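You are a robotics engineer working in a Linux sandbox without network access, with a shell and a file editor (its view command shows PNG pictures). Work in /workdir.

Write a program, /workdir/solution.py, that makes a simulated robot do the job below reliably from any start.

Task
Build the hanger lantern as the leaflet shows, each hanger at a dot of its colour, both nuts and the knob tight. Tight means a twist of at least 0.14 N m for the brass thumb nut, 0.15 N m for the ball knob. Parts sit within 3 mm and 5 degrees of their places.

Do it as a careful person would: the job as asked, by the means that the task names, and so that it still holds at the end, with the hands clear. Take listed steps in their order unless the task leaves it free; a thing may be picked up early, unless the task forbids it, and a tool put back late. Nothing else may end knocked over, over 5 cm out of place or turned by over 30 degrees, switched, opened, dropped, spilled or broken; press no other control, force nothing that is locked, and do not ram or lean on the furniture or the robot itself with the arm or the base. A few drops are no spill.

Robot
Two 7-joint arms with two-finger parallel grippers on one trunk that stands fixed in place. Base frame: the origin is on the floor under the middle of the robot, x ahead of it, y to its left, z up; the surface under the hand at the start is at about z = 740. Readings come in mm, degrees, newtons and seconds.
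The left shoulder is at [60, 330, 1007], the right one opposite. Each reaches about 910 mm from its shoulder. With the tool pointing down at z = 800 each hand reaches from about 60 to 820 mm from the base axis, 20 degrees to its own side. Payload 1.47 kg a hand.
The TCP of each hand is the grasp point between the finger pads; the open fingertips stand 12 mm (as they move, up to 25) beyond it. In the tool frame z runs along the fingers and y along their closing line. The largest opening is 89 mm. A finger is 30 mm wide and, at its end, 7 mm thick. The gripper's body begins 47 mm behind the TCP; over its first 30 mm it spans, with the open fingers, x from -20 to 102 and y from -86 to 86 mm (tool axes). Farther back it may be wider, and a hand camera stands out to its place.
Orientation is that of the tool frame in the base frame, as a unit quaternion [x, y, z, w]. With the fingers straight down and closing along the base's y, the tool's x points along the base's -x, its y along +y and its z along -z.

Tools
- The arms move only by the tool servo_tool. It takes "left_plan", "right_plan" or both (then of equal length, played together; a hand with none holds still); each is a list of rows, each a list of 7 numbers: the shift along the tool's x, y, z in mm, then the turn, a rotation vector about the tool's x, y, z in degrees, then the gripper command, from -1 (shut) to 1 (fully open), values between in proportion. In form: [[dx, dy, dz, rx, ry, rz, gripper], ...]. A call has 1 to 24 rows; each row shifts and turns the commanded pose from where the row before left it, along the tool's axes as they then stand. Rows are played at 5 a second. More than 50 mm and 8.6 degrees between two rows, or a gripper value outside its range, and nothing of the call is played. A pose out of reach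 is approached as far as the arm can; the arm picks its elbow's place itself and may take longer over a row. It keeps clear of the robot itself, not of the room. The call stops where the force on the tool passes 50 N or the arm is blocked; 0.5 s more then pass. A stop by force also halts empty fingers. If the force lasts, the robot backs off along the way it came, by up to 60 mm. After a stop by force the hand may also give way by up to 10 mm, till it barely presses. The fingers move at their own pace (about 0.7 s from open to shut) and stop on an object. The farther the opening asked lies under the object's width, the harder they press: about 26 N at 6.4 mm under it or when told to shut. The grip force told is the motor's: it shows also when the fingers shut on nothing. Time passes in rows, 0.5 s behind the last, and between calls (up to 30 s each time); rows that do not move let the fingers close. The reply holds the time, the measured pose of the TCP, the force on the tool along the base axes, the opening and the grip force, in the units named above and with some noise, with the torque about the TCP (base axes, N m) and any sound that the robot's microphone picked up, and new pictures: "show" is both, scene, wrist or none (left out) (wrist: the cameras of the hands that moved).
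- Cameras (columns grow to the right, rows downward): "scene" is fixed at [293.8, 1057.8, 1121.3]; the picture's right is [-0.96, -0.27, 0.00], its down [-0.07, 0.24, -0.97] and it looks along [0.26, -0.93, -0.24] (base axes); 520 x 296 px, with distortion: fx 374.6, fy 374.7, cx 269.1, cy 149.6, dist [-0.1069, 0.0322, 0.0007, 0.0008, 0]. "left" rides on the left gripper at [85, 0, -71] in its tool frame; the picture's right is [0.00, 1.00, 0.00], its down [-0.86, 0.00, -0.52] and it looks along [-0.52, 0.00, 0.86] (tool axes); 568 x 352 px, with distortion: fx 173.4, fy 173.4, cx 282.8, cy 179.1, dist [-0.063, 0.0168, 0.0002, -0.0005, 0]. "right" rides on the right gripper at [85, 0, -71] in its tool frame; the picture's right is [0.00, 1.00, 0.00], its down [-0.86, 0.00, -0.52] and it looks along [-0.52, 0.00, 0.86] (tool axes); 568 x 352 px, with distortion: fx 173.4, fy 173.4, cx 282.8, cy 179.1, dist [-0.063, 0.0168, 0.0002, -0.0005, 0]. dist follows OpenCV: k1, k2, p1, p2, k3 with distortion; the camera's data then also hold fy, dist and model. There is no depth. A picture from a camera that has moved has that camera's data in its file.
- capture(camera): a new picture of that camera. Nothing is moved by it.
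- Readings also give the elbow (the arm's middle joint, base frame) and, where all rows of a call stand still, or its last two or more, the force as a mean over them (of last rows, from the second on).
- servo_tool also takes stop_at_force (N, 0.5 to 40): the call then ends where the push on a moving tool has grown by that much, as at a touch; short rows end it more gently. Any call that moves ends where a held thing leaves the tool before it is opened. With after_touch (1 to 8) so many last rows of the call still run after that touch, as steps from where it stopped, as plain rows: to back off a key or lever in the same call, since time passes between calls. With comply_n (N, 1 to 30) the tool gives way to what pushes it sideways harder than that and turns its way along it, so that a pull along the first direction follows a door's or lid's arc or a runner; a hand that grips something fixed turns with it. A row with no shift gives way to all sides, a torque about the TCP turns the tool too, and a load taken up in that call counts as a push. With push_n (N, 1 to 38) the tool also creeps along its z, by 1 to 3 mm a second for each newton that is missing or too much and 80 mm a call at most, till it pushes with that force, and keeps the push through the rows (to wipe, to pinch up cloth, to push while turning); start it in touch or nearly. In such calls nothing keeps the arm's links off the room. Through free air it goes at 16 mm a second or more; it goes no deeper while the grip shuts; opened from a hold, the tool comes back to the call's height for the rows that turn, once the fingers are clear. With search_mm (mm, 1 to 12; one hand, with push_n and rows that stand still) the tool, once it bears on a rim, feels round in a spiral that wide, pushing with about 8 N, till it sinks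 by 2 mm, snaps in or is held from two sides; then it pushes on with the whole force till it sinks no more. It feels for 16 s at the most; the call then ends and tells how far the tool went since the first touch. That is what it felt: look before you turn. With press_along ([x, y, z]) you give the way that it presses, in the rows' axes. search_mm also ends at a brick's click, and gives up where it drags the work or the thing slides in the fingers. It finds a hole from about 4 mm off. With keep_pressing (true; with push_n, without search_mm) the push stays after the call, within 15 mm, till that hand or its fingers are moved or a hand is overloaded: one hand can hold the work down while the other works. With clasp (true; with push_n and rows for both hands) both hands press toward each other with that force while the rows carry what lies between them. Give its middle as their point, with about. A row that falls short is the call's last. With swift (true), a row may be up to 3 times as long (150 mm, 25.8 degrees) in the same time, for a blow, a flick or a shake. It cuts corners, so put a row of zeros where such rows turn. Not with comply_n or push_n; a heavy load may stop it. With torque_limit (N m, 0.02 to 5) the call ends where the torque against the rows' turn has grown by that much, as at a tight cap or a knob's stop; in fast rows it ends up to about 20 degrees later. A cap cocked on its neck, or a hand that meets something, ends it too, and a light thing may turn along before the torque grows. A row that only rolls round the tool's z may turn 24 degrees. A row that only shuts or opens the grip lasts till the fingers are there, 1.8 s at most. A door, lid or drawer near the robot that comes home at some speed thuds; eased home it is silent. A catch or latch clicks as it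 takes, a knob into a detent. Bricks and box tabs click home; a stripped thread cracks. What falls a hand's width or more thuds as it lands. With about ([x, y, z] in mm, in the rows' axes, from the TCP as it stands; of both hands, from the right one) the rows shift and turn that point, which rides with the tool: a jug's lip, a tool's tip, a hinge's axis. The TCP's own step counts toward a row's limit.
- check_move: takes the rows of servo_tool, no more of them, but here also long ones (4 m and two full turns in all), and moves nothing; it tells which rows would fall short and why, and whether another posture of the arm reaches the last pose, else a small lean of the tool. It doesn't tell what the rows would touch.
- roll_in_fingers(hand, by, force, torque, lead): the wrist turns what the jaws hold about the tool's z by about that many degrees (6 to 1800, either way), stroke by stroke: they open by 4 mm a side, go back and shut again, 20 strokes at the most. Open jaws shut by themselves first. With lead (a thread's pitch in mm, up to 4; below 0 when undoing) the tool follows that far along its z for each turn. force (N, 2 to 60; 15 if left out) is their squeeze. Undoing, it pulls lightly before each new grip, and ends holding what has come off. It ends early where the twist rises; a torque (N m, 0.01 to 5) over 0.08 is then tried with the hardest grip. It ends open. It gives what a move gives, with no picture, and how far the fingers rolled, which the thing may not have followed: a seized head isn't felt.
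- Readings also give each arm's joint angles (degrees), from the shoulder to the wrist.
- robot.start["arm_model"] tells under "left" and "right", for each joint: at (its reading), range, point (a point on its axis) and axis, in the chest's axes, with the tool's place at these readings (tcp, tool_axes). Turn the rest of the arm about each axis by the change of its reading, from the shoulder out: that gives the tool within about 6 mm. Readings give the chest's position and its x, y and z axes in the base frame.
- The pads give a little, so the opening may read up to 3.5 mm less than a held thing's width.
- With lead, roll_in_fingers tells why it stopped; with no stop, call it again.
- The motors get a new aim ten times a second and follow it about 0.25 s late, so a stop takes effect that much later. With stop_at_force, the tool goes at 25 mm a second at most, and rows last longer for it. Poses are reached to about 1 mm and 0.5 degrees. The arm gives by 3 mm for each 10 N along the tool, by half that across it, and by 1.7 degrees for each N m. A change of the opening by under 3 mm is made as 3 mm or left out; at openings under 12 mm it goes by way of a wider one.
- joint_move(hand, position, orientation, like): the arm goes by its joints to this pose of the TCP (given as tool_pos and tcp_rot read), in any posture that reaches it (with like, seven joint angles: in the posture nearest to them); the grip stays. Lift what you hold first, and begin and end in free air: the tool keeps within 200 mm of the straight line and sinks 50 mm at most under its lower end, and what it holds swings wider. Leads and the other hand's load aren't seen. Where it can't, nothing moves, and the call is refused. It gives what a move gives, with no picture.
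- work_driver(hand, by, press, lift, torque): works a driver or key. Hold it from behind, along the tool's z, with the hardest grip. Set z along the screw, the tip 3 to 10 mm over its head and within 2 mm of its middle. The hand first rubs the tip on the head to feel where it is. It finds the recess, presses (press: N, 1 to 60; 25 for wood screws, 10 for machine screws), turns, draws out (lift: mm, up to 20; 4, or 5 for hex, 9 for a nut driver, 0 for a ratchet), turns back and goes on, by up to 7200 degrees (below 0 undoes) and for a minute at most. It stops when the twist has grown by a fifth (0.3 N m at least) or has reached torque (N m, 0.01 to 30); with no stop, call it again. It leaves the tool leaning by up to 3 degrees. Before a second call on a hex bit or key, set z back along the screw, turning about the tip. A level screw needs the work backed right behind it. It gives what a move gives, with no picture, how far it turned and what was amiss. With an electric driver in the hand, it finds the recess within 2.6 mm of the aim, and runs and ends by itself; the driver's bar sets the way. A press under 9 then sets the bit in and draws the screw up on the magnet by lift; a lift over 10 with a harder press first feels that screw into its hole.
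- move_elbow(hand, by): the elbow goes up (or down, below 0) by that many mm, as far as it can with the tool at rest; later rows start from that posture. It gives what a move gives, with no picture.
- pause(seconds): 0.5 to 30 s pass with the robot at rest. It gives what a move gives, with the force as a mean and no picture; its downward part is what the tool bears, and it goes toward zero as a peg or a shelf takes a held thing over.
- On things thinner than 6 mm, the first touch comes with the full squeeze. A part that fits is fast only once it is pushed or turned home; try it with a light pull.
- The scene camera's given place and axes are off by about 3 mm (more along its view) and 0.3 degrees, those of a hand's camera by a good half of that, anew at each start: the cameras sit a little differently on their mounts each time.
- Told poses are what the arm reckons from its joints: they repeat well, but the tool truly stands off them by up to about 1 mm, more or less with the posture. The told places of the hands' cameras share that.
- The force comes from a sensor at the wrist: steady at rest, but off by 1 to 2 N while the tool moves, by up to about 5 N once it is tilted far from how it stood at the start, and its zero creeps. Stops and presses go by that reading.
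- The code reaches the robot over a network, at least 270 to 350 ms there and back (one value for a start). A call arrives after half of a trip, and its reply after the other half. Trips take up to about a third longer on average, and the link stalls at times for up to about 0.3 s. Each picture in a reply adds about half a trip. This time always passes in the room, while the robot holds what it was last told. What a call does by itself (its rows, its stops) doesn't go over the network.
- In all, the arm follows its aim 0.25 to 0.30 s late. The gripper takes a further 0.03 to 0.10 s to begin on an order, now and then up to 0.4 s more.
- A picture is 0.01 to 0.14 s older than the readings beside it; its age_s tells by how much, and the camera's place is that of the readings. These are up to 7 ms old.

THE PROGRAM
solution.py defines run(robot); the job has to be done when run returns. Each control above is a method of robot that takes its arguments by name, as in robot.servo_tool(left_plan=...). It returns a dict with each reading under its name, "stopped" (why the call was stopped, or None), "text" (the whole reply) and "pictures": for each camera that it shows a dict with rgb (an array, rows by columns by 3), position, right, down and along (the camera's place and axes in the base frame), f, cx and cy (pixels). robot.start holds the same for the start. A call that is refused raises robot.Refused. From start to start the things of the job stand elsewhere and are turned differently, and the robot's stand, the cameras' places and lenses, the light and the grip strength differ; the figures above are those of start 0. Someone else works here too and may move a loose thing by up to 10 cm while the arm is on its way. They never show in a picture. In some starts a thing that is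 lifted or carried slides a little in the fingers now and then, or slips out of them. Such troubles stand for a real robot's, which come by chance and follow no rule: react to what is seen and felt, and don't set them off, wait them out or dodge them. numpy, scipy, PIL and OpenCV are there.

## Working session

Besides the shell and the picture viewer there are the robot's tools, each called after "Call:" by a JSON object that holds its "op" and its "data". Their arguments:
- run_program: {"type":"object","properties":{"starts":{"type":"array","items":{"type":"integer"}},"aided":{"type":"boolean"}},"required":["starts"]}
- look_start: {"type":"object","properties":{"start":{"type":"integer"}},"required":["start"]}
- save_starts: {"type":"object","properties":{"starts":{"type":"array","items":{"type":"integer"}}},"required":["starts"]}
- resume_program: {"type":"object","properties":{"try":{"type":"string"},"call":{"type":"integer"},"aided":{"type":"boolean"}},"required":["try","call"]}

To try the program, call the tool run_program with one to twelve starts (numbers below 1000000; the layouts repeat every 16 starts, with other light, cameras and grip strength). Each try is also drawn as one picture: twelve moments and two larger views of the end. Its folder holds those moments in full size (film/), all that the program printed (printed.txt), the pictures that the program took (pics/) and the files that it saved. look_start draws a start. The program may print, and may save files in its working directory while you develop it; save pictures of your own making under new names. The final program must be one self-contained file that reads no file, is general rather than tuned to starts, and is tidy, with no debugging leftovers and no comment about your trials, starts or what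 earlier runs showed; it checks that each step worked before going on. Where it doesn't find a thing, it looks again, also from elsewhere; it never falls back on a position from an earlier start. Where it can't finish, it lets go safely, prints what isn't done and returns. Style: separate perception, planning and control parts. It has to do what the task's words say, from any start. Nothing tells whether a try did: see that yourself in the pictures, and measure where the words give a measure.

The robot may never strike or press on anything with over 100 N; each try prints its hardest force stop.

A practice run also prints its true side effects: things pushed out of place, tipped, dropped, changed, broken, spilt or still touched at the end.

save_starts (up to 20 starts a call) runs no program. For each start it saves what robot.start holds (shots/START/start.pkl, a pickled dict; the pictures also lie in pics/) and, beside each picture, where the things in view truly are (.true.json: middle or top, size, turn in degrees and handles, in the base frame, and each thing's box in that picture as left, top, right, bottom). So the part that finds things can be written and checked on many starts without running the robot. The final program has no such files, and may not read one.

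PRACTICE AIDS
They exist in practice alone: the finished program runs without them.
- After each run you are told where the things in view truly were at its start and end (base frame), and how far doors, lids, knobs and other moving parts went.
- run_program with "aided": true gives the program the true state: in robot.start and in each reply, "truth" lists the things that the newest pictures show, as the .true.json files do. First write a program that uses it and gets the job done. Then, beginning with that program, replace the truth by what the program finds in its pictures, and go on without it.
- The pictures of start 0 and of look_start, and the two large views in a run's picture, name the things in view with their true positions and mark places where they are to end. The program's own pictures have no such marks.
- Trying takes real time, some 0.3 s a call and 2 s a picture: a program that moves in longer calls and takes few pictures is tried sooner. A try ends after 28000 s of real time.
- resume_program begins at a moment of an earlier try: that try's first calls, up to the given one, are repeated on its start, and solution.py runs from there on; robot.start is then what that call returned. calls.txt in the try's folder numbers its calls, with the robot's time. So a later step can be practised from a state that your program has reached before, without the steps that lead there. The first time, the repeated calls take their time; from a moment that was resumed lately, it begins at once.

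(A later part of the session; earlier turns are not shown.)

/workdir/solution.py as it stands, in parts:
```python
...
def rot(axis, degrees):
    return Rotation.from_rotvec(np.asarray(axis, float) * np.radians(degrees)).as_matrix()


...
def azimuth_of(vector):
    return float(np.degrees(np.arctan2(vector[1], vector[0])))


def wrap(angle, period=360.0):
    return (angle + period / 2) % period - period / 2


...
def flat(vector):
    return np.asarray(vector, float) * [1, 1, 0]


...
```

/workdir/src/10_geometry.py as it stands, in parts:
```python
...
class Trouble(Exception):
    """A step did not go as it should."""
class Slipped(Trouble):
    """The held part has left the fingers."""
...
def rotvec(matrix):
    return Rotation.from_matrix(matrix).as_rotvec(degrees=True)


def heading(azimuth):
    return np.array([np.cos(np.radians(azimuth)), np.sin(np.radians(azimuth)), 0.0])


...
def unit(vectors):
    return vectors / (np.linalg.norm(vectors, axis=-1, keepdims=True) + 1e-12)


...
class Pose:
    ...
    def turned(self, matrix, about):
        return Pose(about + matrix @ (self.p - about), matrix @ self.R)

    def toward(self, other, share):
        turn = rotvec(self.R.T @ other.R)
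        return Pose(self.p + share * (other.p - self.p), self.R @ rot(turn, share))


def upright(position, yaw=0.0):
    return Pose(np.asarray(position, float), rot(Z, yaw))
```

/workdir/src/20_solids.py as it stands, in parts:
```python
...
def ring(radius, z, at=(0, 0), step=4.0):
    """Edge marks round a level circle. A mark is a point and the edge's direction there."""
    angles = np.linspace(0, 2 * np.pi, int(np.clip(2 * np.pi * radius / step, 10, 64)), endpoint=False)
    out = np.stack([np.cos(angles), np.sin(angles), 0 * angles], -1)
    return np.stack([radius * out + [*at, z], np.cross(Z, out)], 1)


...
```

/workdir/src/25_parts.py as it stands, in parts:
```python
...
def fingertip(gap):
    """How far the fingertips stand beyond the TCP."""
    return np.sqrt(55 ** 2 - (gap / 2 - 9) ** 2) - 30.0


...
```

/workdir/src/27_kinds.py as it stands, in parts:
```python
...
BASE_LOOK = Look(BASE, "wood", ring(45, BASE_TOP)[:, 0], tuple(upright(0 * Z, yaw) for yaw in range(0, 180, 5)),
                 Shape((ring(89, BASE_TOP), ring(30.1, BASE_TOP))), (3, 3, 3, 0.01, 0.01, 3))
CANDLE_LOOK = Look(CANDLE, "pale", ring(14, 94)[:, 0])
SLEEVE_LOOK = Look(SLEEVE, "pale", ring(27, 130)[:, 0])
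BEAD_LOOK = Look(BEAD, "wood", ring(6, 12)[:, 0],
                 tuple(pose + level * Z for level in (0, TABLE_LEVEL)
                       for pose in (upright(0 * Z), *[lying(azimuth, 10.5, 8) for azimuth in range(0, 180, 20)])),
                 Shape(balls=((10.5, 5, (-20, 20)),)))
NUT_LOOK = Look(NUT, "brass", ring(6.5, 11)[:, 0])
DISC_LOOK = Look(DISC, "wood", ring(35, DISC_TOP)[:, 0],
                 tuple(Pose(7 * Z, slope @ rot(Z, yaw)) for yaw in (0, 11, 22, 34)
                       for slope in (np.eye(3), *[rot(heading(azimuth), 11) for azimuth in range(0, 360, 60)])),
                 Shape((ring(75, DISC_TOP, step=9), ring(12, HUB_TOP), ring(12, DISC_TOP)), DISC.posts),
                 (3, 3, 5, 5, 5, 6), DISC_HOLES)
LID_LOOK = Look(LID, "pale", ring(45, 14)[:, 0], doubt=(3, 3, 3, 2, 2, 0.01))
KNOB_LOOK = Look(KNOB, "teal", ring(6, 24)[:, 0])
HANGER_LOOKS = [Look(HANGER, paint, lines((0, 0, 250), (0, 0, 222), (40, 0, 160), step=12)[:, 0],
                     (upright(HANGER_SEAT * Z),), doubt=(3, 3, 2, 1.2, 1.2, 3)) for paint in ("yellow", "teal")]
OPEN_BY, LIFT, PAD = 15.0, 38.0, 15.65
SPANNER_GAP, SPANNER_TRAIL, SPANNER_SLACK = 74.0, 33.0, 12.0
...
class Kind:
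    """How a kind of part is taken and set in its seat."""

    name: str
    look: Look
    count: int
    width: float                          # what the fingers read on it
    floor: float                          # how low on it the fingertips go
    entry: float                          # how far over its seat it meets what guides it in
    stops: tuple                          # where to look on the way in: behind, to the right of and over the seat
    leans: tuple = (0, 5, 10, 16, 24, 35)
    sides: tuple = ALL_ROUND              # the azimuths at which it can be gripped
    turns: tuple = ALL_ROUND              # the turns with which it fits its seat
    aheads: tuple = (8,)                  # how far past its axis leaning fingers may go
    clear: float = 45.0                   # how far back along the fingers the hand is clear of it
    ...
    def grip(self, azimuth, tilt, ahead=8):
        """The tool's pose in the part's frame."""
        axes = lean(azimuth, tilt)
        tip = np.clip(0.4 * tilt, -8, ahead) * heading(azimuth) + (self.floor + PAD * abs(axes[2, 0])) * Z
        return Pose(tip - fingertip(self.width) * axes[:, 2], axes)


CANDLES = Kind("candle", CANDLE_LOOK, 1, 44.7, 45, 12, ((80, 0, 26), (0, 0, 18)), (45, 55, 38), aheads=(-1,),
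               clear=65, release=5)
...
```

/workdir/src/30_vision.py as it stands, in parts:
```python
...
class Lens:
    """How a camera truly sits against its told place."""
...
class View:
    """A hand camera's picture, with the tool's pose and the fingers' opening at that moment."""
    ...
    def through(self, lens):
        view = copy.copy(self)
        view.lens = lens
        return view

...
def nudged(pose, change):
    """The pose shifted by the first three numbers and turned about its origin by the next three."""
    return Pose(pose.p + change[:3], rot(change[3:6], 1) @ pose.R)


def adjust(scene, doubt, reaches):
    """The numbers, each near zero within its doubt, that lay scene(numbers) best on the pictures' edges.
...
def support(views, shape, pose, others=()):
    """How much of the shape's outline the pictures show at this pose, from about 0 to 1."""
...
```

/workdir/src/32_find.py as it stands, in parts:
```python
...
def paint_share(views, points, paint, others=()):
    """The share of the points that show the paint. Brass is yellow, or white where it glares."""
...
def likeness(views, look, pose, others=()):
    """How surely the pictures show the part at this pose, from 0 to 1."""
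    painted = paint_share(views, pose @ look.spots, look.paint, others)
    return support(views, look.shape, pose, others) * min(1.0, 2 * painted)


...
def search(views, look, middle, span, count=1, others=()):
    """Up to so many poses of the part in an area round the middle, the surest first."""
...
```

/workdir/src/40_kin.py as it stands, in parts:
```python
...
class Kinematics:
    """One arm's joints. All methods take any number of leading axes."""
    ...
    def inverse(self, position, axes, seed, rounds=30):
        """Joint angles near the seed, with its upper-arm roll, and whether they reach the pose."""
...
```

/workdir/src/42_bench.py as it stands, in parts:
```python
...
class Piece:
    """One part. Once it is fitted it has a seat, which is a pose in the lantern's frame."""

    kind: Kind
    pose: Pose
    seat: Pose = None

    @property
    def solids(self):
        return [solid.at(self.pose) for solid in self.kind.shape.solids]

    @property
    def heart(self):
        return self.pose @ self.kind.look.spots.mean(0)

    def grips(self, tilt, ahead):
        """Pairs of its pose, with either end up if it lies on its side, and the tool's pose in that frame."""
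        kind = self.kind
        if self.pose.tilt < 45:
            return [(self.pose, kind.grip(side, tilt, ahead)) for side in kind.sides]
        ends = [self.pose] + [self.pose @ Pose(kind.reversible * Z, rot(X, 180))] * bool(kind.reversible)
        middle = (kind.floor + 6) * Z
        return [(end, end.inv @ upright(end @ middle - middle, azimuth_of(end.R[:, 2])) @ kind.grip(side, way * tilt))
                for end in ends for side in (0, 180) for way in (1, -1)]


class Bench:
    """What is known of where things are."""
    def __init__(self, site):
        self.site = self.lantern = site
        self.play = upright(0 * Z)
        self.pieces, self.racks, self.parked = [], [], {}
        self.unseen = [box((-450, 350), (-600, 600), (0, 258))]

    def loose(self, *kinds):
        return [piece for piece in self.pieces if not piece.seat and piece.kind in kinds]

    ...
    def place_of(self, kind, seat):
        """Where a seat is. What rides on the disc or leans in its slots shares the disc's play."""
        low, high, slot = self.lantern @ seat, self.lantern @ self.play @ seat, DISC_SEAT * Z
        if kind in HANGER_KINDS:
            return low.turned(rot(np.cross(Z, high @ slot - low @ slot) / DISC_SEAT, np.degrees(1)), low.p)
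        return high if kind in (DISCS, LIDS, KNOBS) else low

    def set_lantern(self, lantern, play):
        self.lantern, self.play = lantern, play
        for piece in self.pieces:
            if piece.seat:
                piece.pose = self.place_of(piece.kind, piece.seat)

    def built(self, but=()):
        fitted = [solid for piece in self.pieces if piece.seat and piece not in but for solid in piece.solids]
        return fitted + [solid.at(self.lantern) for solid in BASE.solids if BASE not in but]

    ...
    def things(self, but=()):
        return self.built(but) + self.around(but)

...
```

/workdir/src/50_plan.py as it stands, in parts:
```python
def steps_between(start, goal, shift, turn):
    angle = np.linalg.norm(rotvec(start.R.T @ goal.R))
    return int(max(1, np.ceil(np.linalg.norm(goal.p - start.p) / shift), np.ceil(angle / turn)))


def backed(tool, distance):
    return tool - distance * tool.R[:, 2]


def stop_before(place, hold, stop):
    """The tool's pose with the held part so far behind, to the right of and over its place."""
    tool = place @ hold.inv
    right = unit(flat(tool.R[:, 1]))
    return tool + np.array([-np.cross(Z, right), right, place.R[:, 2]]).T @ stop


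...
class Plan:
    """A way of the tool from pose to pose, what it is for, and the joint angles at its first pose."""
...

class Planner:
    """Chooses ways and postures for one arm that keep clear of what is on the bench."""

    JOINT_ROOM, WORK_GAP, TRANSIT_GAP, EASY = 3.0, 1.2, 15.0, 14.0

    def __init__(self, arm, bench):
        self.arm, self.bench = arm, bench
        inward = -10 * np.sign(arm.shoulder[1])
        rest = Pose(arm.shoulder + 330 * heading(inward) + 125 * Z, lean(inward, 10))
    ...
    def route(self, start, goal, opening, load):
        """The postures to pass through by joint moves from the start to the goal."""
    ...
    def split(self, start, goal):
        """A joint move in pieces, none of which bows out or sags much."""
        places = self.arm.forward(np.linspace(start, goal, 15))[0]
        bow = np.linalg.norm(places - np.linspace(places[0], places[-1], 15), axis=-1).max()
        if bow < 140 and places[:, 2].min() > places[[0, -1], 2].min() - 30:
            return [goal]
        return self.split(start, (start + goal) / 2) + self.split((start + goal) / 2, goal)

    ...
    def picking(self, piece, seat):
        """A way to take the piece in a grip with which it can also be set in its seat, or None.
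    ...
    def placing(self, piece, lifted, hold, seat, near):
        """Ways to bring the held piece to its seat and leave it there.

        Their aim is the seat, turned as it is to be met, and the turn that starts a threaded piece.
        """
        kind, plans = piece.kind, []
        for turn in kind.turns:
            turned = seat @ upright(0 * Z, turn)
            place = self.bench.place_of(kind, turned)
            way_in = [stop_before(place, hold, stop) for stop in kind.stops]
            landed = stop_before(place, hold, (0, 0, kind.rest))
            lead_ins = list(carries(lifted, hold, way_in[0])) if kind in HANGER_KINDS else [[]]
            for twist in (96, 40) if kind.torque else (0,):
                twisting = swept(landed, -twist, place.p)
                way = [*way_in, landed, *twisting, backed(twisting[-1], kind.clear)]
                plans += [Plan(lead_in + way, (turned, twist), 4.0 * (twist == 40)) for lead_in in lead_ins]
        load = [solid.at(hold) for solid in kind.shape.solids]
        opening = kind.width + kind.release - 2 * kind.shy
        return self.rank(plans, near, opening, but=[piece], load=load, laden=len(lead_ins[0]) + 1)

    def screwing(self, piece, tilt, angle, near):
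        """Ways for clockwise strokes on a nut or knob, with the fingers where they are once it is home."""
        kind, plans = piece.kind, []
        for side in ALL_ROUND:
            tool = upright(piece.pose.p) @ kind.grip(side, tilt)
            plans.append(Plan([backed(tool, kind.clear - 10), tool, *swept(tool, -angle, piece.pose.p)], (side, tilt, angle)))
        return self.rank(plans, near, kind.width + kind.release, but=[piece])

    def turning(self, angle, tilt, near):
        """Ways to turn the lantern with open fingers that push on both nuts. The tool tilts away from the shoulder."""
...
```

```bash
cd /workdir && cat > src/34_track.py <<'E'


def track_lantern(views, bench, held=(), turns=(0,)):
    """The lantern's pose and its disc's play, near what the bench has or turned from that by one of the turns."""
    parts = [(BASE, None, bench.things([BASE]))]
    parts += [(piece.kind.shape, piece.seat, bench.things([piece])) for piece in bench.fitted(DISCS, LIDS)]

    def scene(lantern, play):
        return [(view, shape, lantern @ play @ seat if seat else lantern, [*others, *held])
                for view in views for shape, seat, others in parts]

    def fitted(turn):
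        def poses(numbers):
            return (nudged(upright(bench.lantern.p, bench.lantern.yaw + turn), numbers),
                    nudged(bench.play, np.insert(numbers[6:], 2, [0, 0, 0])))

        doubt = (1.5, 1.5, 0.8, 0.2, 0.2, 1.5, 0.3, 0.3, 0.3)
        return poses(adjust(lambda numbers: scene(*poses(numbers)), doubt, (5, 3, 2, 1.5)))

    return max(map(fitted, turns), key=lambda pair: sum(support([view], *rest) for view, *rest in scene(*pair)))


def track_hold(view, kind, hold, others):
    """The held part's pose in the tool frame. Between the pads it may slide down, and swing about the closing line."""
    pads = (fingertip(kind.width) - 10) * Z
    down = unit(view.tool.R[2] * [-1, 0, -1])
    ways = np.array([np.cross(Y, down), Y, down]).T

    def fitted(slide, swing, doubt):
        def moved(numbers):
            swung = hold.turned(rot(numbers[3:6] + swing * Y, 1), pads) + ways @ (numbers[:3] + slide * Z)
            return swung @ upright(0 * Z, numbers[6])

        pose = moved(adjust(lambda numbers: [(view, kind.shape, view.tool @ moved(numbers), others)],
                            (*doubt, 0.3, kind.swing, 0.3, kind.spin), (4, 3, 2, 1.5)))
        return support([view], kind.shape, view.tool @ pose, others), pose

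    firm = fitted(0, 0, (0.7, 0.15, kind.sag))
    slid = max([fitted(slide, swing * kind.swing, (0.3, 0.15, 2))
                for slide, swing in ((3, 0), (7, 0), (12, 0), (0, -2.5), (0, 2.5))], key=lambda pair: pair[0])
    return slid[1] if slid[0] > firm[0] + 0.08 else firm[1]


def dot_paints(views, base, others):
    """The paint of the dot at each of the base's stations. The two paints take turns."""
    dots = [base @ ring(2, BASE_TOP, at=DOT_RADIUS * heading(station)[:2])[:, 0] for station in STATIONS]
    votes = np.array([paint_share(views, dot, "yellow", others) - paint_share(views, dot, "teal", others) for dot in dots])
    lead = votes[::2].sum() - votes[1::2].sum()
    if abs(lead) < 1.5:
        raise Trouble("the colours of the dots are not clear")
    return 4 * (["yellow", "teal"] if lead > 0 else ["teal", "yellow"])
E
cat > src/60_hand.py <<'E'


# ======================================================================================================
# Control
# ======================================================================================================

class Hand:
    """Moves one arm and its fingers. Its aim is the commanded pose, its pose the measured one."""

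    ROWS, ROW_TURN, ROW_ROLL = 24, 8.4, 24.0

    def __init__(self, robot, side, bench):
        self.robot, self.side = robot, side
        self.planner = Planner(Kinematics(robot.start, side), bench)
        self.lens, self.piece, self.hold = Lens(), None, None
        self._read(robot.start)
        self.aim, self.opening = self.pose, self.gap

    def _read(self, reply):
        place, facing, self.q, self.force, self.torque = (
            np.array(reply[f"{self.side}_{name}"], float)
            for name in ("tool_pos", "tcp_rot", "joint angles", "force", "torque"))
        self.pose, self.gap = Pose(place, Rotation.from_quat(facing).as_matrix()), reply[f"{self.side}_finger_gap"]

    def _check_grip(self):
        if self.piece and self.gap < self.piece.kind.width - 4:
            piece, self.piece = self.piece, None
            piece.pose = self.pose @ self.hold
            raise Slipped(piece)

    @property
    def posture(self):
        return self.planner.arm.inverse(self.pose.p, self.pose.R, self.q)[0]

    @property
    def load(self):
        return [solid.at(self.hold) for solid in self.piece.kind.shape.solids] if self.piece else []

    def look(self):
        view = View(self.robot.capture(camera=self.side)["pictures"][self.side], self.lens, MOUNT, self.gap)
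        if np.linalg.norm(view.tool.p - self.aim.p) > 1.6:
            self.aim = view.tool
        return view

    def play(self, steps, force=None):
        """Passes through pairs of a pose and an opening. With a force, tells whether a touch ended it."""
        for first in range(0, len(steps), self.ROWS):
            aims, rows = [self.aim], []
            for pose, self.opening in steps[first:first + self.ROWS]:
                step = aims[-1].inv @ pose
                shift, turn = step.p.round(1), rotvec(step.R).round(1)
                aims.append(aims[-1] @ Pose(shift, rot(turn, 1)))
                rows.append([*shift.tolist(), *turn.tolist(), float(2 * self.opening / FULLY_OPEN - 1)])
            reply = self.robot.servo_tool(**{f"{self.side}_plan": rows}, **{"stop_at_force": force} if force else {})
            self._read(reply)
            touched = bool(reply["stopped"]) and "row's line" in reply["text"]
            failed = not touched and (reply["stopped"] or "out of reach" in reply["text"])
            self.aim = self.pose if failed else nearest_on(aims, self.pose) if touched else aims[-1]
            self._check_grip()
            if failed:
                raise Trouble(f"the {self.side} arm did not get through ({reply['stopped'] or 'out of reach'})")
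            if touched:
                return True
        return False

    def go(self, *poses, pace=30.0, force=None):
        """Moves in straight lines, at so many mm a row."""
        steps = []
        for start, goal in zip((self.aim, *poses), poses):
            count = steps_between(start, goal, pace, self.ROW_TURN)
            steps += [(start.toward(goal, (i + 1) / count), self.opening) for i in range(count)]
        return self.play(steps, force)

    def creep(self, *poses):
        """Moves slowly, and backs off if it touches anything."""
        start = self.aim
        if self.go(*poses, pace=5, force=5):
            self.go(start, pace=10)
            raise Trouble(f"the {self.side} hand touched something on its way")

    def feel(self, pose):
        """Moves toward the pose till it touches lightly."""
        return self.go(pose, pace=2, force=3)

    def fingers(self, opening):
        if opening != self.opening:
            self.play([(self.aim, opening)])

    def travel(self, q):
        """Goes to a posture by joint moves, clear of what is on the bench."""
        if np.abs(q - self.q).max() > 3:
            for waypoint in self.planner.route(self.posture, q, self.gap, self.load):
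                self._swing(waypoint)
        else:
            self.go(self.planner.arm.pose(q))

    def _swing(self, q, halvings=2):
        goal = self.planner.arm.pose(q)
        try:
            reply = self.robot.joint_move(hand=self.side, position=goal.p.tolist(), like=q.tolist(),
                                          orientation=Rotation.from_matrix(goal.R).as_quat().tolist())
        except self.robot.Refused as refusal:
            if not halvings:
                raise Trouble(f"the {self.side} arm cannot get there ({refusal})") from refusal
            self._swing((self.q + q) / 2, halvings - 1)
            return self._swing(q, halvings - 1)
        self._read(reply)
        self.aim = self.pose if reply["stopped"] else goal
        self._check_grip()
        if reply["stopped"]:
            raise Trouble(f"the {self.side} arm did not get through ({reply['stopped']})")

    def screw_steps(self, start, angle, about, opening, lead=PITCH):
        """The steps of a clockwise turn about an upright axis, sinking by the lead for each full turn."""
        rolling = start.R[2, 2] < -0.9999
        count = int(np.ceil(abs(angle) / (self.ROW_ROLL if rolling else self.ROW_TURN)))
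        angles = np.linspace(0, angle, count + 1)[1:]
        if rolling:
            return [(start @ upright(lead * part / 360 * Z, part), opening) for part in angles]
        return [(start.turned(rot(Z, -part), about) - lead * part / 360 * Z, opening) for part in angles]

    def twist_about(self, point):
        """The torque with which an upright axis through the point resists a clockwise turn."""
        return float((self.torque + np.cross(self.pose.p - point, self.force) / 1000)[2])
E
python - <<'E'
import re
p='/workdir/src/50_plan.py';s=open(p).read()
s=s.replace('''def backed(tool, distance):''','''def nearest_on(poses, tool):
    """The pose on the lines from pose to pose that is nearest to the tool."""
    line = [start.toward(goal, share) for start, goal in zip(poses, poses[1:]) for share in np.linspace(0, 1, 11)]
    return min(line, key=lambda pose: np.linalg.norm(pose.p - tool.p) + np.linalg.norm(pose.R - tool.R) * 30)


def backed(tool, distance):''')
open(p,'w').write(s)
E
```

```text
(no output)
```

```bash
cd /workdir && python - <<'E'
p='/workdir/src/27_kinds.py';s=open(p).read()
s=s.replace('''    count: int
    width: float ''','''    seats: tuple                          # in the lantern's frame
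    width: float ''')
s=s.replace('''    @property
    def rest(self):''','''    @property
    def count(self):
        return 4 if self.shape is HANGER else len(self.seats)

    @property
    def small(self):
        return max(solid.half.max() for solid in self.shape.solids) < 20

    @property
    def rest(self):''')
i=s.index('CANDLES = Kind(')
s=s[:i]+'''def seats_at(height, places=(0,)):
    return tuple(upright([0, y, height]) for y in places)


SOCKETS = tuple(upright(HANGER_RADIUS * heading(station) + HANGER_SEAT * Z, station) for station in STATIONS)
CANDLES = Kind("candle", CANDLE_LOOK, seats_at(CANDLE_SEAT), 44.7, 45, 12, ((80, 0, 26), (0, 0, 18)), (45, 55, 38),
               aheads=(-1,), clear=65, release=5)
SLEEVES = Kind("sleeve", SLEEVE_LOOK, seats_at(SLEEVE_SEAT), 57.7, 96, 6, ((80, 0, 120), (0, 0, 120), (0, 0, 13)),
               (78, 70, 85), aheads=(2,), clear=65, release=4, reversible=135)
BEADS = Kind("bead", BEAD_LOOK, seats_at(POST_TOP, POST_PLACES), 20.6, 2, 36, ((0, 0, 54), (0, 0, 41)), reversible=16)
DISCS = Kind("disc", DISC_LOOK, seats_at(DISC_SEAT), 24.1, 11, 20, ((100, 0, 36), (0, 0, 25)), turns=(0, 180), clear=65)
NUTS = Kind("nut", NUT_LOOK, seats_at(DISC_SEAT + DISC_TOP, POST_PLACES), 19.9, 2, 11.4, ((0, 0, 30), (0, 0, 16)),
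            reversible=12, torque=0.14)
YELLOWS, TEALS = (Kind(f"{look.paint} hanger", look, SOCKETS, 15.9, 228.6, 24, ((0, 60, LIFT), (0, 22, 31), (0, 0, 30)),
                       (20, 26, 14, 32), (90,), (0,), aheads=(7, -3), clear=40, release=4.5, shy=2)
                  for look in HANGER_LOOKS)
LIDS = Kind("lid", LID_LOOK, seats_at(LID_SEAT), 31.9, 17, 32, ((105, 0, 56), (0, 0, 51), (0, 0, 47)))
KNOBS = Kind("knob", KNOB_LOOK, seats_at(KNOB_SEAT), 27.0, 11, 10, ((0, 0, 28), (0, 0, 15)), torque=0.15)

LOOSE_KINDS, HANGER_KINDS = (SLEEVES, CANDLES, LIDS, DISCS, KNOBS, NUTS, BEADS), (YELLOWS, TEALS)
LEAFLET_ORDER = (CANDLES, SLEEVES, BEADS, DISCS, NUTS, YELLOWS, TEALS, LIDS, KNOBS)
'''
open(p,'w').write(s)
p='/workdir/src/34_track.py';s=open(p).read()
s=s.replace('''    ways = np.array([np.cross(Y, down), Y, down]).T
''','''    ways = np.array([np.cross(Y, down), Y, down]).T
    sag, sway = (0.25, 0.7) if kind.small else (1.0, 2.0)
''').replace('kind.swing, 0.3, kind.spin','sway, 0.3, 2').replace('kind.sag','sag').replace('kind.swing','sway')
open(p,'w').write(s)
p='/workdir/src/42_bench.py';s=open(p).read()
s=s.replace('''    seat: Pose = None
''','''    seat: Pose = None
    tight: bool = False
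''')
s=s.replace('''    def set_lantern(self''','''    def free_seats(self, kind):
        taken = [piece.seat.p for piece in self.fitted(kind)]
        seats = [seat for seat in kind.seats if not any(np.allclose(seat.p, place) for place in taken)]
        return [seat for seat in seats if kind not in HANGER_KINDS or self.dots[seat] == kind.look.paint]

    def set_lantern(self''')
s=s.replace('self.pieces, self.racks, self.parked = [], [], {}','self.pieces, self.racks, self.parked, self.dots = [], [], {}, {}')
open(p,'w').write(s)
E
cat > src/70_job.py <<'E'


# ======================================================================================================
# The job
# ======================================================================================================

def rays_down(slope):
    """Lines of sight from all round that fall at this slope."""
    return [np.cos(np.radians(slope)) * heading(azimuth) - np.sin(np.radians(slope)) * Z for azimuth in range(0, 360, 45)]


class Scout:
    """Takes the cameras to where they can see, and keeps the bench up to date."""

    # Where to look down from, in the site's frame. The first ones of each list are always used.
    BASE_EYES = ((0, 40, 440), (-110, 130, 420), (90, 130, 400), (-60, -60, 420))
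    PART_EYES = ((-170, 190, 311), (-170, 350, 311), (10, 350, 311), (10, 190, 311))
    RACK_EYES = ((-190, -300, 421), (-50, -260, 421))
    SWEEP = [(x, y, 215) for x, ys in ((-170, (150, 300, 450)), (-20, (450, 300, 170)), (130, (170, 320))) for y in ys]

    def __init__(self, bench):
        self.bench = bench

    def look_down(self, hand, eye):
        """A view of what lies under this point of the site, from straight above or nearly so."""
        ground = self.bench.site @ flat(eye)
        for rays in ([-Z], rays_down(78), rays_down(64)):
            for plan in hand.planner.looks(ground, rays, eye[2], hand.posture, hand.gap)[:1]:
                hand.travel(plan.q)
                return [hand.look()]
        return []

    def look_round(self, hand, point, distance, slope=55, but=()):
        """Two views of a point, about a quarter turn apart."""
        views, rays = [], rays_down(slope) + rays_down(slope + 18)
        while len(views) < 2:
            plans = next(filter(None, (hand.planner.looks(point, some, farther * distance, hand.posture, hand.gap, but)
                                       for farther in (1, 1.35) for some in (rays[:len(rays) // 2], rays))), None)
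            if not plans:
                break
            hand.travel(plans[0].q)
            views.append(hand.look())
            rays = [ray for ray in rays if abs(unit(flat(ray)) @ unit(flat(plans[0].aim))) < 0.5]
        return views

    def find_base(self, hand):
        bench, views = self.bench, []
        for eye in self.BASE_EYES:
            views += self.look_down(hand, eye)
            for _, base in search(views, BASE_LOOK, bench.site.p, (220, 220)) if views else ():
                bench.site = bench.lantern = upright(base.p, wrap(base.yaw, 180))
                bench.unseen = [PARTS_AREA, RACKS_AREA]
                return views
        raise Trouble("the lantern's base is not to be seen")

    def calibrate(self, hand, views):
        """Sets the hand's camera right from views with open fingers and two more of the base. Gives them all."""
        hand.fingers(25.0)
        views = views + self.look_round(hand, self.bench.lantern @ (100 * Z), 290, 62, but=[BASE])
        hand.lens, base = calibrate(views, self.bench.lantern)
        views = [view.through(hand.lens) for view in views]
        if support(views[-2:], BASE, base) < LIKELY:
            raise Trouble(f"the {hand.side} camera does not show the base clearly")
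        self.bench.lantern = upright(base.p, base.yaw)
        return views

    def survey_parts(self, hand):
        bench = self.bench
        views = self.calibrate(hand, self.find_base(hand))
        bench.site = bench.lantern
        bench.dots = dict(zip(SOCKETS, dot_paints(views, bench.lantern, bench.built())))
        hand.fingers(0.0)
        views = sum((self.look_down(hand, eye) for eye in self.PART_EYES), [])
        for kind in LOOSE_KINDS:
            self.note(views, kind, bench.site @ [-10, 250, 0], (250, 320))
        bench.unseen.remove(PARTS_AREA)

    def survey_racks(self, hand):
        bench = self.bench
        views = self.calibrate(hand, sum((self.look_down(hand, eye) for eye in self.RACK_EYES), []))
        for kind in HANGER_KINDS:
            self.note(views[:-2], kind, bench.site @ [-60, -310, 0], (170, 140))
        bench.racks = [RACK.at(hanger.pose) for hanger in bench.loose(*HANGER_KINDS)]
        if len(bench.racks) == len(SOCKETS):
            bench.unseen.remove(RACKS_AREA)

    def note(self, views, kind, middle, span):
        """Adds to the bench such parts of the kind as it lacks and the views show in this area."""
        bench = self.bench
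        lacking = kind.count - len(bench.loose(kind) + bench.fitted(kind))
        middle = flat(middle) + bench.site.p[2] * Z
        others = [solid for solid in bench.things() if solid not in bench.racks]
        found = [Piece(kind, pose) for _, pose in search(views, kind.look, middle, span, lacking, others)] if lacking else []
        bench.pieces += found
        return found

    def inspect(self, hand, piece, moves=2):
        """The piece as close views show it, where it was or nearby, or None."""
        bench, kind = self.bench, piece.kind
        hand.fingers(min(kind.width + OPEN_BY, 45.0))
        views = self.look_round(hand, piece.heart, 170 if kind.small else 230, but=[piece])
        bench.pieces.remove(piece)
        for span in (30, 140) if views else ():
            for seen in self.note(views, kind, piece.pose.p, span)[:1]:
                moved = np.linalg.norm(seen.heart - piece.heart) > 25
                return self.inspect(hand, seen, moves - 1) if moved and moves else seen
        return None

    def locate(self, hand, kind):
        """The nearest loose part of the kind. If none is where it was seen, the bench is swept for one."""
        bench, eyes = self.bench, list(self.SWEEP)
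        while bench.loose(kind) or eyes:
            if not bench.loose(kind):
                eye = eyes.pop(0)
                self.note(self.look_down(hand, eye), kind, bench.site @ eye, 130)
                continue
            piece = min(bench.loose(kind), key=lambda piece: np.linalg.norm(piece.pose.p - bench.lantern.p))
            piece = piece if kind in HANGER_KINDS else self.inspect(hand, piece)
            if piece:
                return piece
        raise Trouble(f"no {kind.name} is to be seen")

    def sight(self, hand, turns=(0,)):
        """Measures the lantern, and the part in the fingers, from where the hand is."""
        bench, view = self.bench, hand.look()
        if hand.piece:
            hand.hold = track_hold(view, hand.piece.kind, hand.hold, bench.things())
        bench.set_lantern(*track_lantern([view], bench, [solid.at(view.tool) for solid in hand.load], turns))
        return view

    def measure(self, views, piece):
        """A piece's pose near where it should be, or None if the views don't show it there."""
        look, others = piece.kind.look, self.bench.things([piece])
        doubt = (1.2, 1.2, 0.5, 0.01, 0.01, 0.01) if piece.kind.small else (1.5, 1.5, 1.0, *np.minimum(look.doubt[3:], 1.5))
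        pose = fit(views, look.shape, piece.pose, doubt, others)
        return pose if likeness(views, look, pose, others) > 0.8 * LIKELY else None


class Job:
    """Builds the lantern part by part, in the leaflet's order."""

    TRIES = 4
    WORKPLACE = np.array([580.0, 40.0, 749.0])
    STATION = -112.5                       # the side of the site from which hangers are set in
    HOPS = ((0, 0), (0, 0), (1.5, 0), (-1.5, 0), (0, 1.4), (0, -1.4), (3, 0), (-3, 0),
            (1.8, 1.8), (-1.8, -1.8), (1.8, -1.8), (-1.8, 1.8))
    SNUG, SPARE = 0.07, 0.035              # N m: where tightening slows down, and how far past the limit it aims

    def __init__(self, robot):
        self.bench = Bench(upright(self.WORKPLACE))
        self.scout = Scout(self.bench)
        self.left, self.right = self.hands = [Hand(robot, side, self.bench) for side in ("left", "right")]

    def survey(self):
        self.scout.survey_parts(self.left)
        self.scout.survey_racks(self.use(self.right))

    def advance(self):
        """Does the next thing that is to do. Tells whether there was one."""
        for kind in LEAFLET_ORDER:
            slack = [piece for piece in self.bench.fitted(kind) if kind.torque and not piece.tight]
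            if slack or len(self.bench.fitted(kind)) < kind.count:
                self.persist(*(self.tighten, slack[0]) if slack else (self.add, kind))
                return True
        return False

    def persist(self, step, subject):
        for _ in range(self.TRIES - 1):
            try:
                return step(subject)
            except Slipped as slip:
                print(f"The {slip.args[0].kind.name} slipped out of the fingers; looking for it.")
                self.bench.pieces.append(slip.args[0])
            except Trouble as trouble:
                print(f"Trying again, as {trouble}.")
            self.empty_hands()
        return step(subject)

    def use(self, hand):
        """Clears the way for a hand by sending the other one home."""
        for other in self.hands:
            if other is not hand:
                self.park(other)
        return hand

    def park(self, hand):
        if np.linalg.norm(hand.pose.p - hand.planner.arm.pose(hand.planner.home).p) > 5:
            hand.travel(hand.planner.home)

    def add(self, kind):
        seat = self.present_dot(kind) if kind in HANGER_KINDS else self.bench.free_seats(kind)[0]
        hands = [self.right] if kind in HANGER_KINDS else self.hands
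        piece = self.scout.locate(self.use(hands[0]), kind)
        hand, plan = first_plan((hand, [hand.planner.picking(piece, seat)]) for hand in hands)
        self.take(self.use(hand), piece, plan)
        self.bring(hand, seat)
        self.confirm(hand, piece)

    def take(self, hand, piece, plan):
        kind, (frame, grip) = piece.kind, plan.aim
        hand.fingers(kind.width + OPEN_BY)
        hand.travel(plan.q)
        seen = self.scout.measure([hand.look()], piece)
        if not seen:
            raise Trouble(f"the {kind.name} is no longer where it was")
        frame, piece.pose = seen @ piece.pose.inv @ frame, seen
        hover, grasp = backed(frame @ grip, kind.clear), frame @ grip
        hand.go(hover)
        hand.creep(grasp)
        hand.fingers(0.0)
        if abs(hand.gap - kind.width) > 2.5:
            hand.fingers(kind.width + OPEN_BY)
            hand.go(hover, pace=10)
            raise Trouble(f"the fingers did not close on the {kind.name} as they should")
        self.bench.pieces.remove(piece)
        hand.piece, hand.hold = piece, grip.inv + (hand.pose.inv @ grasp.p) * [1, 0, 1]
        hand.go(grasp + LIFT * Z, pace=10)
        hand.hold = track_hold(hand.look(), kind, hand.hold, self.bench.things())

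    def bring(self, hand, seat):
        """Carries the held part to its seat, lowers it in and leaves it there."""
        bench, piece, kind = self.bench, hand.piece, hand.piece.kind
        _, plan = first_plan([(hand, hand.planner.placing(piece, hand.aim @ hand.hold, hand.hold, seat, hand.posture))])
        seat, twist, lead_in = plan.aim
        hand.go(*lead_in, plan.way[len(lead_in)]) if lead_in else hand.travel(plan.q)
        self.scout.sight(hand)
        for stop in kind.stops[1:]:
            hand.creep(stop_before(bench.place_of(kind, seat), hand.hold, stop))
            self.scout.sight(hand)
        self.lower(hand, seat)
        if twist:
            hand.go(hand.aim - 0.7 * Z)
            hand.play(hand.screw_steps(hand.aim, twist, (hand.aim @ hand.hold).p, 0.0))
        piece.seat, piece.pose = seat, bench.place_of(kind, seat) + kind.rest * Z
        self.let_go(hand)

    def lower(self, hand, seat):
        """Lowers the held part into its seat. Where it lands beside its guide, it is lifted and tried a little aside.

        A threaded part is first set on the thread's tip on purpose: that is the level under which it has to sink.
        """
        kind = hand.piece.kind
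        gauge = [(0, 4.8)] if kind.torque else []
        for hop in (*gauge, *self.HOPS[bool(gauge):]):
            place = self.bench.place_of(kind, seat)
            over, under = (stop_before(place, hand.hold, (*hop, up)) for up in (kind.entry + 4, kind.rest - 6))
            hand.go(over, pace=3)
            height = self.sink(hand, place, under)
            if hop not in gauge and height < (kind.entry - 1.3 if kind.torque else 2.8):
                return
            if abs(height - kind.entry) < 5:
                hand.hold = hand.hold + (kind.entry - height) * hand.pose.R[2]
            hand.go(over, pace=5)
            self.scout.sight(hand)
        raise Trouble(f"the {kind.name} does not go into its seat")

    def sink(self, hand, place, under):
        """Goes down as far as the held part will, shaking it where it catches. Gives its height over its place."""
        kind = hand.piece.kind
        for shake in (0.8, 1.3, 1.8, None):
            hand.feel(under)
            height = (place.inv @ (hand.pose @ hand.hold).p)[2]
            if not shake or kind.torque or not 2.8 <= height < kind.entry - 2.5:
                return height
            pressed = hand.aim - 0.8 * Z
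            hand.go(*[(pressed + shake * heading(60 * i)).turned(rot(Z, shake * np.sin(2.1 * i)), place.p)
                      for i in range(12)], pressed)

    def let_go(self, hand):
        piece, kind, hand.piece = hand.piece, hand.piece.kind, None
        self.bench.pieces.append(piece)
        aside = hand.aim + kind.shy * hand.aim.R[:, 1]
        hand.play([(aside, kind.width + kind.release)] * 3)
        hand.go(backed(aside, kind.clear), pace=10)

    def confirm(self, hand, piece):
        """Checks by picture that a part that was just left sits where it should."""
        kind = piece.kind
        for looks in (lambda: [self.scout.sight(hand)],
                      lambda: self.scout.look_round(hand, piece.heart, 200, but=self.bench.pieces)):
            views = looks()
            piece.pose = self.bench.place_of(kind, piece.seat) + kind.rest * (not piece.tight) * Z
            seen = self.scout.measure(views, piece)
            if seen and np.linalg.norm(seen.p - piece.pose.p) < 2.8 and (piece.pose.inv @ seen).tilt < 4:
                return
        piece.seat, piece.tight, piece.pose = None, False, seen or piece.pose
        raise Trouble(f"the {kind.name} is not in its place")

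    def tighten(self, piece):
        """Screws a nut or the knob down stroke by stroke, till the wrist feels enough torque."""
        kind = piece.kind
        hand, plan = first_plan((hand, hand.planner.screwing(piece, tilt, angle, hand.posture))
                                for tilt in (0, 4, 8, 12, 18) for angle in (120, 96, 72) for hand in self.hands)
        side, tilt, angle = plan.aim
        opened = kind.width + kind.release
        self.use(hand).fingers(opened)
        hand.travel(plan.q)
        self.scout.sight(hand)
        axis = piece.pose.p
        hand.creep(upright(axis) @ kind.grip(side, tilt))
        start, twist, slips = hand.aim, 0.0, 0
        hand.play([(start, opened)] * 2)
        zero = hand.twist_about(axis)
        for _ in range(int(12 * 360 / angle)):
            steps = hand.screw_steps(start, angle, axis, 0.0)
            back = [(pose, opened) for pose in [start] + [pose for pose, _ in steps]][::-1]
            lead_in = (back if hand.opening == 0 else []) + [(start, 0.0)]
            parts = np.array_split(np.arange(len(steps)), 5 if twist > self.SNUG else 1)
            twist = 0.0
            for part in parts:
                hand.play(lead_in + [steps[i] for i in part] + [(steps[part[-1]][0], 0.0)] * 2)
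                lead_in, twist = [], max(twist, hand.twist_about(axis) - zero)
            if abs(hand.gap - kind.width) > 2.5:
                break
            slips += twist > kind.torque
            if twist > kind.torque + self.SPARE or slips > 4:
                piece.tight = True
                break
        hand.fingers(opened)
        hand.go(backed(hand.aim, kind.clear), pace=10)
        self.confirm(hand, piece)
        if not piece.tight:
            raise Trouble(f"the {kind.name} does not get tight")

    def present_dot(self, kind):
        """Turns a free dot of the hanger's colour to the station, and gives its seat.

        The yellow ones are brought round one way and the teal ones the other, which ends about where it began.
        """
        bench, sense = self.bench, 1 if kind is YELLOWS else -1
        yaws = {seat: bench.site.yaw + self.STATION - seat.yaw for seat in bench.free_seats(kind)}
        seat = min(yaws, key=lambda seat: (sense * (yaws[seat] - bench.lantern.yaw) + 30) % 360)
        self.turn_lantern(yaws[seat], 5.0)
        return seat

    def turn_lantern(self, yaw, tolerance=2.0):
        """Turns the lantern in its jig, with open fingers that push on the two nuts."""
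        bench = self.bench
        for _ in range(self.TRIES):
            angle = np.clip(wrap(yaw - bench.lantern.yaw), -100, 100)
            if abs(angle) < tolerance:
                return
            hand, plan = first_plan((hand, hand.planner.turning(angle, tilt, hand.posture))
                                    for tilt in (0, 1.5, 3, 4.5) for hand in self.hands[::-1])
            self.use(hand).fingers(SPANNER_GAP)
            hand.travel(plan.q)
            planned = bench.lantern
            self.scout.sight(hand)
            above, down, *turning, eased, clear = (pose + bench.lantern.p - planned.p for pose in plan.way)
            hand.go(above)
            hand.creep(down)
            hand.go(*turning, eased)
            hand.go(clear, pace=10)
            bench.set_lantern(upright(bench.lantern.p, bench.lantern.yaw + angle), bench.play)
            self.scout.sight(hand, turns=(0, -4, 4, -8, 8))
        raise Trouble("the lantern does not turn as it should")

    def empty_hands(self):
        """Puts what a hand holds back where it was taken."""
        for hand in self.hands:
            if hand.piece:
                raise Trouble("put back is missing")

    def finish(self):
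        self.turn_lantern(self.bench.site.yaw)
        for hand in self.hands:
            self.park(hand)

    def undone(self):
        lacking = [f"{kind.count - len(self.bench.fitted(kind))} x {kind.name} not fitted" for kind in LEAFLET_ORDER
                   if len(self.bench.fitted(kind)) < kind.count]
        return lacking + [f"{piece.kind.name} not tight" for piece in self.bench.fitted(NUTS, KNOBS) if not piece.tight]


def run(robot):
    job = Job(robot)
    try:
        job.survey()
        while job.advance():
            pass
        job.finish()
        print("The lantern is built.")
    except Trouble as trouble:
        print(f"Stopped, as {trouble}. Not done: {', '.join(job.undone()) or 'the last check'}.")
E
python - <<'E'
p='/workdir/src/50_plan.py';s=open(p).read()
s=s.replace('''class Planner:''','''def first_plan(offers):
    """The first hand with a plan, and its best one, from pairs of a hand and its plans."""
    for hand, plans in offers:
        if plans and plans[0]:
            return hand, plans[0]
    raise Trouble("no arm reaches there clear of other things")


class Planner:''')
s=s.replace("Plan(lead_in + way, (turned, twist), 4.0","Plan(lead_in + way, (turned, twist, lead_in), 4.0")
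s=s.replace("Their aim is the seat, turned as it is to be met, and the turn that starts a threaded piece.","Their aim is the seat, turned as it is to be met, the turn that starts a threaded piece, and the poses\n        that lead a hanger from its rack to the lantern.")
open(p,'w').write(s)
E
cat > exp/trace.py <<'E'


# ---------------------------------------------------------------- dev wrapper
import sys, pickle, time, traceback, os
np.set_printoptions(precision=1, suppress=True, linewidth=220)
G = globals()
def names():
    d = {id(v): k for k, v in G.items() if isinstance(v, (type, Kind, Look, Shape, Solid)) and not k.startswith('_')}
    d.update({id(s): ('SOCKETS', i) for i, s in enumerate(SOCKETS)})
    return d
class Proxy:
    def __init__(s, robot): s.r, s.n, s.t, s.start, s.Refused, s.truth, s.last = robot, 0, 0, robot.start, robot.Refused, [], None
    def __getattr__(s, k):
        def f(**kw):
            try: r = getattr(s.r, k)(**kw)
            except s.Refused as e:
                print('  REFUSED', k, str(e)[:300]); raise
            s.n += 1; s.t = r.get('t', s.t); s.truth = r.get('truth', s.truth)
            if k != 'capture':
                s.last = r
                ex = [l for l in r['text'].split('\n') if not l.startswith(('t:', 'left_', 'right_', 'chest')) and "row's line" not in l and not l.startswith('truth')]
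                if ex: print('  TEXT', s.n, *[e[:220] for e in ex])
            return r
        return f
class Pk(pickle.Pickler):
    def persistent_id(s, o): return 'ROBOT' if isinstance(o, Proxy) else s.nm.get(id(o))
class Un(pickle.Unpickler):
    def persistent_load(s, k): return RB if k == 'ROBOT' else G[k[0]][k[1]] if isinstance(k, tuple) else G[k]
def save(job, name):
    with open(name, 'wb') as f:
        p = Pk(f); p.nm = names(); p.dump((RB.n, job))
def ps(p): return f'{p.p} y{p.yaw:.1f} t{p.tilt:.1f}' if p else None
def at(): return f'#{RB.n} {RB.t:.0f}s'
def tell(*nm, near=None):
    for t in RB.truth:
        if any(n in t['name'] for n in nm) and (near is None or np.linalg.norm(np.array(t['centre'][:2]) - near[:2]) < 60):
            print('       truth', t['name'], t['centre'], t['yaw'], t['tilt'], t['foot_top_z'])
def hook(owner, name, after=None, before=None):
    f = G[name] if owner is None else getattr(owner, name)
    def g(*a, **k):
        b = before(*a, **k) if before else None
        t = time.process_time(); r = f(*a, **k)
        if after: after(r, b, time.process_time() - t, *a, **k)
        return r
    if owner is None: G[name] = g
    else: setattr(owner, name, g)
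def hs(h): return f'{h.side[0]} p{h.pose.p} e{h.pose.p - h.aim.p} F{h.force} Tz{h.torque[2]:.2f} gap{h.gap}'
hook(Hand, '_swing', lambda r, b, t, h, q, *a: print('  ', at(), 'jm', hs(h), 'q', h.q.round().astype(int).tolist()))
hook(Hand, 'play', lambda r, b, t, h, st, force=None: print('  ', at(), f'{"TOUCH" if r else "play"}{len(st)}', hs(h)))
hook(Hand, 'look', lambda r, b, t, h: print('  ', at(), 'look', h.side, 'off', r.tool.p - b.p), lambda h: h.aim)
def d_hold(r, b, t, view, kind, hold, others):
    print('     hold', r.p, 'd', (r.p - hold.p).round(1), 'rot', rotvec(r.R @ hold.R.T), f'sup {support([view], kind.shape, view.tool @ r, others):.2f} world', ps(view.tool @ r))
    tell(kind.name, near=(view.tool @ r).p)
hook(None, 'track_hold', d_hold)
def d_lant(r, b, t, views, bench, held=(), turns=(0,)):
    print('     lantern', ps(r[0]), 'top', r[0] @ (240 * Z), 'play', r[1].p[:2], f'{r[1].yaw:.1f} sup {support(views, BASE, r[0], bench.things([BASE]) + list(held)):.2f}',
          *[f'{support(views, p.kind.shape, r[0] @ r[1] @ p.seat, bench.things([p]) + list(held)):.2f}' for p in bench.fitted(DISCS, LIDS)])
    if len(turns) > 1: tell('base')
hook(None, 'track_lantern', d_lant)
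hook(None, 'calibrate', lambda r, b, t, *a: print('  CAL', r[0].seat.p, rotvec(r[0].seat.R).round(2).tolist(), ps(r[1])))
hook(None, 'search', lambda r, b, t, views, look, middle, span, count=1, others=(): print('  SEARCH', look.paint, len(views), middle, span, f'{t:.1f}s', *[f'\n      {s:.2f} {ps(p)}' for s, p in r]))
def d_meas(r, b, t, s, views, piece):
    print('     measure', piece.kind.name, ps(r), 'd', r and r.p - piece.pose.p, f'like {likeness(views, piece.kind.look, r or piece.pose, s.bench.things([piece])):.2f}'); tell(piece.kind.name, near=piece.pose.p)
hook(Scout, 'measure', d_meas)
def desc(t): return f'az{azimuth_of(np.cross(Z, t.R[:, 1])):.0f} l{np.degrees(np.arctan2(t.R[2, 0], -t.R[2, 2])):.0f}'
hook(None, 'first_plan', lambda r, b, t, o: print('  PLAN', r[0].side, desc(r[1].way[1]), f'c{r[1].cost:.0f}', r[1].q.round().astype(int).tolist(), f'{t:.1f}s'))
hook(Job, 'sink', lambda r, b, t, *a: print(f'     HEIGHT {r:.1f}'))
hook(Hand, 'twist_about', lambda r, b, t, *a: print(f'     twist {r:.3f}'))
for nm in ('add', 'tighten', 'turn_lantern', 'take', 'bring', 'lower', 'confirm'):
    hook(Job, nm, before=lambda j, *a, nm=nm: print('==' if nm in ('add', 'tighten') else ' -', at(), nm, *[x.name if isinstance(x, Kind) else x.kind.name if isinstance(x, Piece) else round(x) for x in a if isinstance(x, (Kind, Piece, float))]))
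real_run, real_advance, real_survey, real_init = run, Job.advance, Job.survey, Job.__init__
def advance(job):
    save(job, f'ck_{RB.n}.pkl')
    if STOP and STOP(job): raise Trouble('dev stop')
    return real_advance(job)
Job.advance = advance
def run(robot):
    global RB
    RB = Proxy(robot); out = sys.stdout; sys.stdout = open('log.txt', 'w', buffering=1); t0 = time.time()
    if 'arm_model' not in robot.start:
        n, old = Un(open(RESUME, 'rb')).load(); RB.n = n
        def init(job, robot):
            job.__dict__.update(old.__dict__)
            for h in job.hands:
                if f'{h.side}_tool_pos' in robot.start: h._read(robot.start)
        Job.__init__, Job.survey = init, lambda job: None
    try: real_run(RB)
    except Exception: print(traceback.format_exc())
    print('END', at(), f'real {time.time() - t0:.0f}')
    sys.stdout = out
    print(*[l[:200] for l in open('log.txt').read().split('\n') if l[:1] not in ' =' or l.startswith('  File')][-8:], sep='\n')
E
cat > b.sh <<'E'
#!/bin/bash
# b.sh final | b.sh dev [stop-expression] [resume-checkpoint]
cd /workdir; cat src/*.py > solution.py
if [ "$1" = dev ]; then
  cat exp/trace.py >> solution.py
  echo "STOP = ${2:-None}" >> solution.py
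  echo "RESUME = '/workdir/runs/$3'" >> solution.py
  [ -f exp/patch.py ] && cat exp/patch.py >> solution.py
fi
python -c "exec(open('solution.py').read())" && wc -l solution.py
E
./b.sh dev "lambda j: len(j.bench.fitted(DISCS))"
```

```text
1746 solution.py
```

Call:
{"op": "run_program", "data": {"starts": [0,1], "aided": true}}

```text
start 0: the program ran to its end; ended at 11 s after 8 calls; force stops 0; side effects: none; picture: runs/016_start0/film.png
truly, at the start (base frame, mm): battery candle middle [425.0, 74.0, 799.0], turned -23.0 degrees; frosted sleeve middle [667.0, 210.0, 816.0], turned -90.0 degrees; wooden bead middle [405.0, 138.0, 757.0], turned 82.0 degrees; wooden bead middle [381.0, 244.0, 757.0], turned -171.0 degrees; slotted disc middle [434.0, 399.0, 790.0], turned -18.0 degrees; yellow hanger middle [453.0, -220.0, 877.0], turned 0.0 degrees; teal hanger middle [453.0, -275.0, 877.0], turned 0.0 degrees; yellow hanger middle [453.0, -330.0, 877.0], turned 0.0 degrees; teal hanger middle [453.0, -385.0, 877.0], turned 0.0 degrees; yellow hanger middle [593.0, -220.0, 877.0], turned 0.0 degrees; teal hanger middle [593.0, -275.0, 877.0], turned 0.0 degrees; yellow hanger middle [593.0, -330.0, 877.0], turned 0.0 degrees; teal hanger middle [593.0, -385.0, 877.0], turned 0.0 degrees; tin lid middle [642.0, 353.0, 766.0], turned -90.0 degrees; brass thumb nut middle [506.0, 222.0, 755.0], turned 137.0 degrees; brass thumb nut middle [464.0, 144.0, 755.0], turned -61.0 degrees
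truly, at the end (base frame, mm): battery candle middle [425.0, 74.0, 799.0], turned -23.0 degrees; frosted sleeve middle [667.0, 210.0, 816.0], turned -90.0 degrees; wooden bead middle [405.0, 138.0, 757.0], turned 82.0 degrees; wooden bead middle [381.0, 244.0, 757.0], turned -171.0 degrees; slotted disc middle [434.0, 399.0, 790.0], turned -18.0 degrees; yellow hanger middle [453.0, -220.0, 877.0], turned 0.0 degrees; teal hanger middle [453.0, -275.0, 877.0], turned 0.0 degrees; yellow hanger middle [453.0, -330.0, 877.0], turned 0.0 degrees; teal hanger middle [453.0, -385.0, 877.0], turned 0.0 degrees; yellow hanger middle [593.0, -220.0, 877.0], turned 0.0 degrees; teal hanger middle [593.0, -275.0, 877.0], turned 0.0 degrees; yellow hanger middle [593.0, -330.0, 877.0], turned 0.0 degrees; teal hanger middle [593.0, -385.0, 877.0], turned 0.0 degrees; tin lid middle [642.0, 353.0, 766.0], turned -90.0 degrees; brass thumb nut middle [506.0, 222.0, 755.0], turned 137.0 degrees; brass thumb nut middle [464.0, 144.0, 755.0], turned -61.0 degrees
Stopped, as the colours of the dots are not clear. Not done: 1 x candle not fitted, 1 x sleeve not fitted, 2 x bead not fitted, 1 x disc not fitted, 2 x nut not fitted, 4 x yellow hanger not fitted, 4
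END #8 10s real 13

start 1: the program ran to its end; ended at 11 s after 7 calls; force stops 0; side effects: none; picture: runs/016_start1/film.png
truly, at the start (base frame, mm): battery candle middle [340.0, 73.0, 799.0], turned 90.0 degrees; frosted sleeve middle [617.0, 210.0, 816.0], turned -90.0 degrees; wooden bead middle [477.0, 164.0, 757.0], turned 107.0 degrees; wooden bead middle [357.0, 169.0, 757.0], turned -78.0 degrees; slotted disc middle [417.0, 353.0, 790.0], turned -90.0 degrees; yellow hanger middle [403.0, -220.0, 877.0], turned 0.0 degrees; teal hanger middle [403.0, -275.0, 877.0], turned 0.0 degrees; yellow hanger middle [403.0, -330.0, 877.0], turned 0.0 degrees; teal hanger middle [403.0, -385.0, 877.0], turned 0.0 degrees; yellow hanger middle [543.0, -220.0, 877.0], turned 0.0 degrees; teal hanger middle [543.0, -275.0, 877.0], turned 0.0 degrees; yellow hanger middle [543.0, -330.0, 877.0], turned 0.0 degrees; teal hanger middle [543.0, -385.0, 877.0], turned 0.0 degrees; tin lid middle [592.0, 353.0, 766.0], turned -90.0 degrees; brass thumb nut middle [502.0, 230.0, 755.0], turned -90.0 degrees; brass thumb nut middle [420.0, 160.0, 755.0], turned -176.0 degrees
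truly, at the end (base frame, mm): battery candle middle [340.0, 73.0, 799.0], turned 90.0 degrees; frosted sleeve middle [617.0, 210.0, 816.0], turned -90.0 degrees; wooden bead middle [477.0, 164.0, 757.0], turned 107.0 degrees; wooden bead middle [357.0, 169.0, 757.0], turned -78.0 degrees; slotted disc middle [417.0, 353.0, 790.0], turned -90.0 degrees; yellow hanger middle [403.0, -220.0, 877.0], turned 0.0 degrees; teal hanger middle [403.0, -275.0, 877.0], turned 0.0 degrees; yellow hanger middle [403.0, -330.0, 877.0], turned 0.0 degrees; teal hanger middle [403.0, -385.0, 877.0], turned 0.0 degrees; yellow hanger middle [543.0, -220.0, 877.0], turned 0.0 degrees; teal hanger middle [543.0, -275.0, 877.0], turned 0.0 degrees; yellow hanger middle [543.0, -330.0, 877.0], turned 0.0 degrees; teal hanger middle [543.0, -385.0, 877.0], turned 0.0 degrees; tin lid middle [592.0, 353.0, 766.0], turned -90.0 degrees; brass thumb nut middle [502.0, 230.0, 755.0], turned -90.0 degrees; brass thumb nut middle [420.0, 160.0, 755.0], turned -176.0 degrees
Stopped, as the colours of the dots are not clear. Not done: 1 x candle not fitted, 1 x sleeve not fitted, 2 x bead not fitted, 1 x disc not fitted, 2 x nut not fitted, 4 x yellow hanger not fitted, 4
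END #7 10s real 13
```

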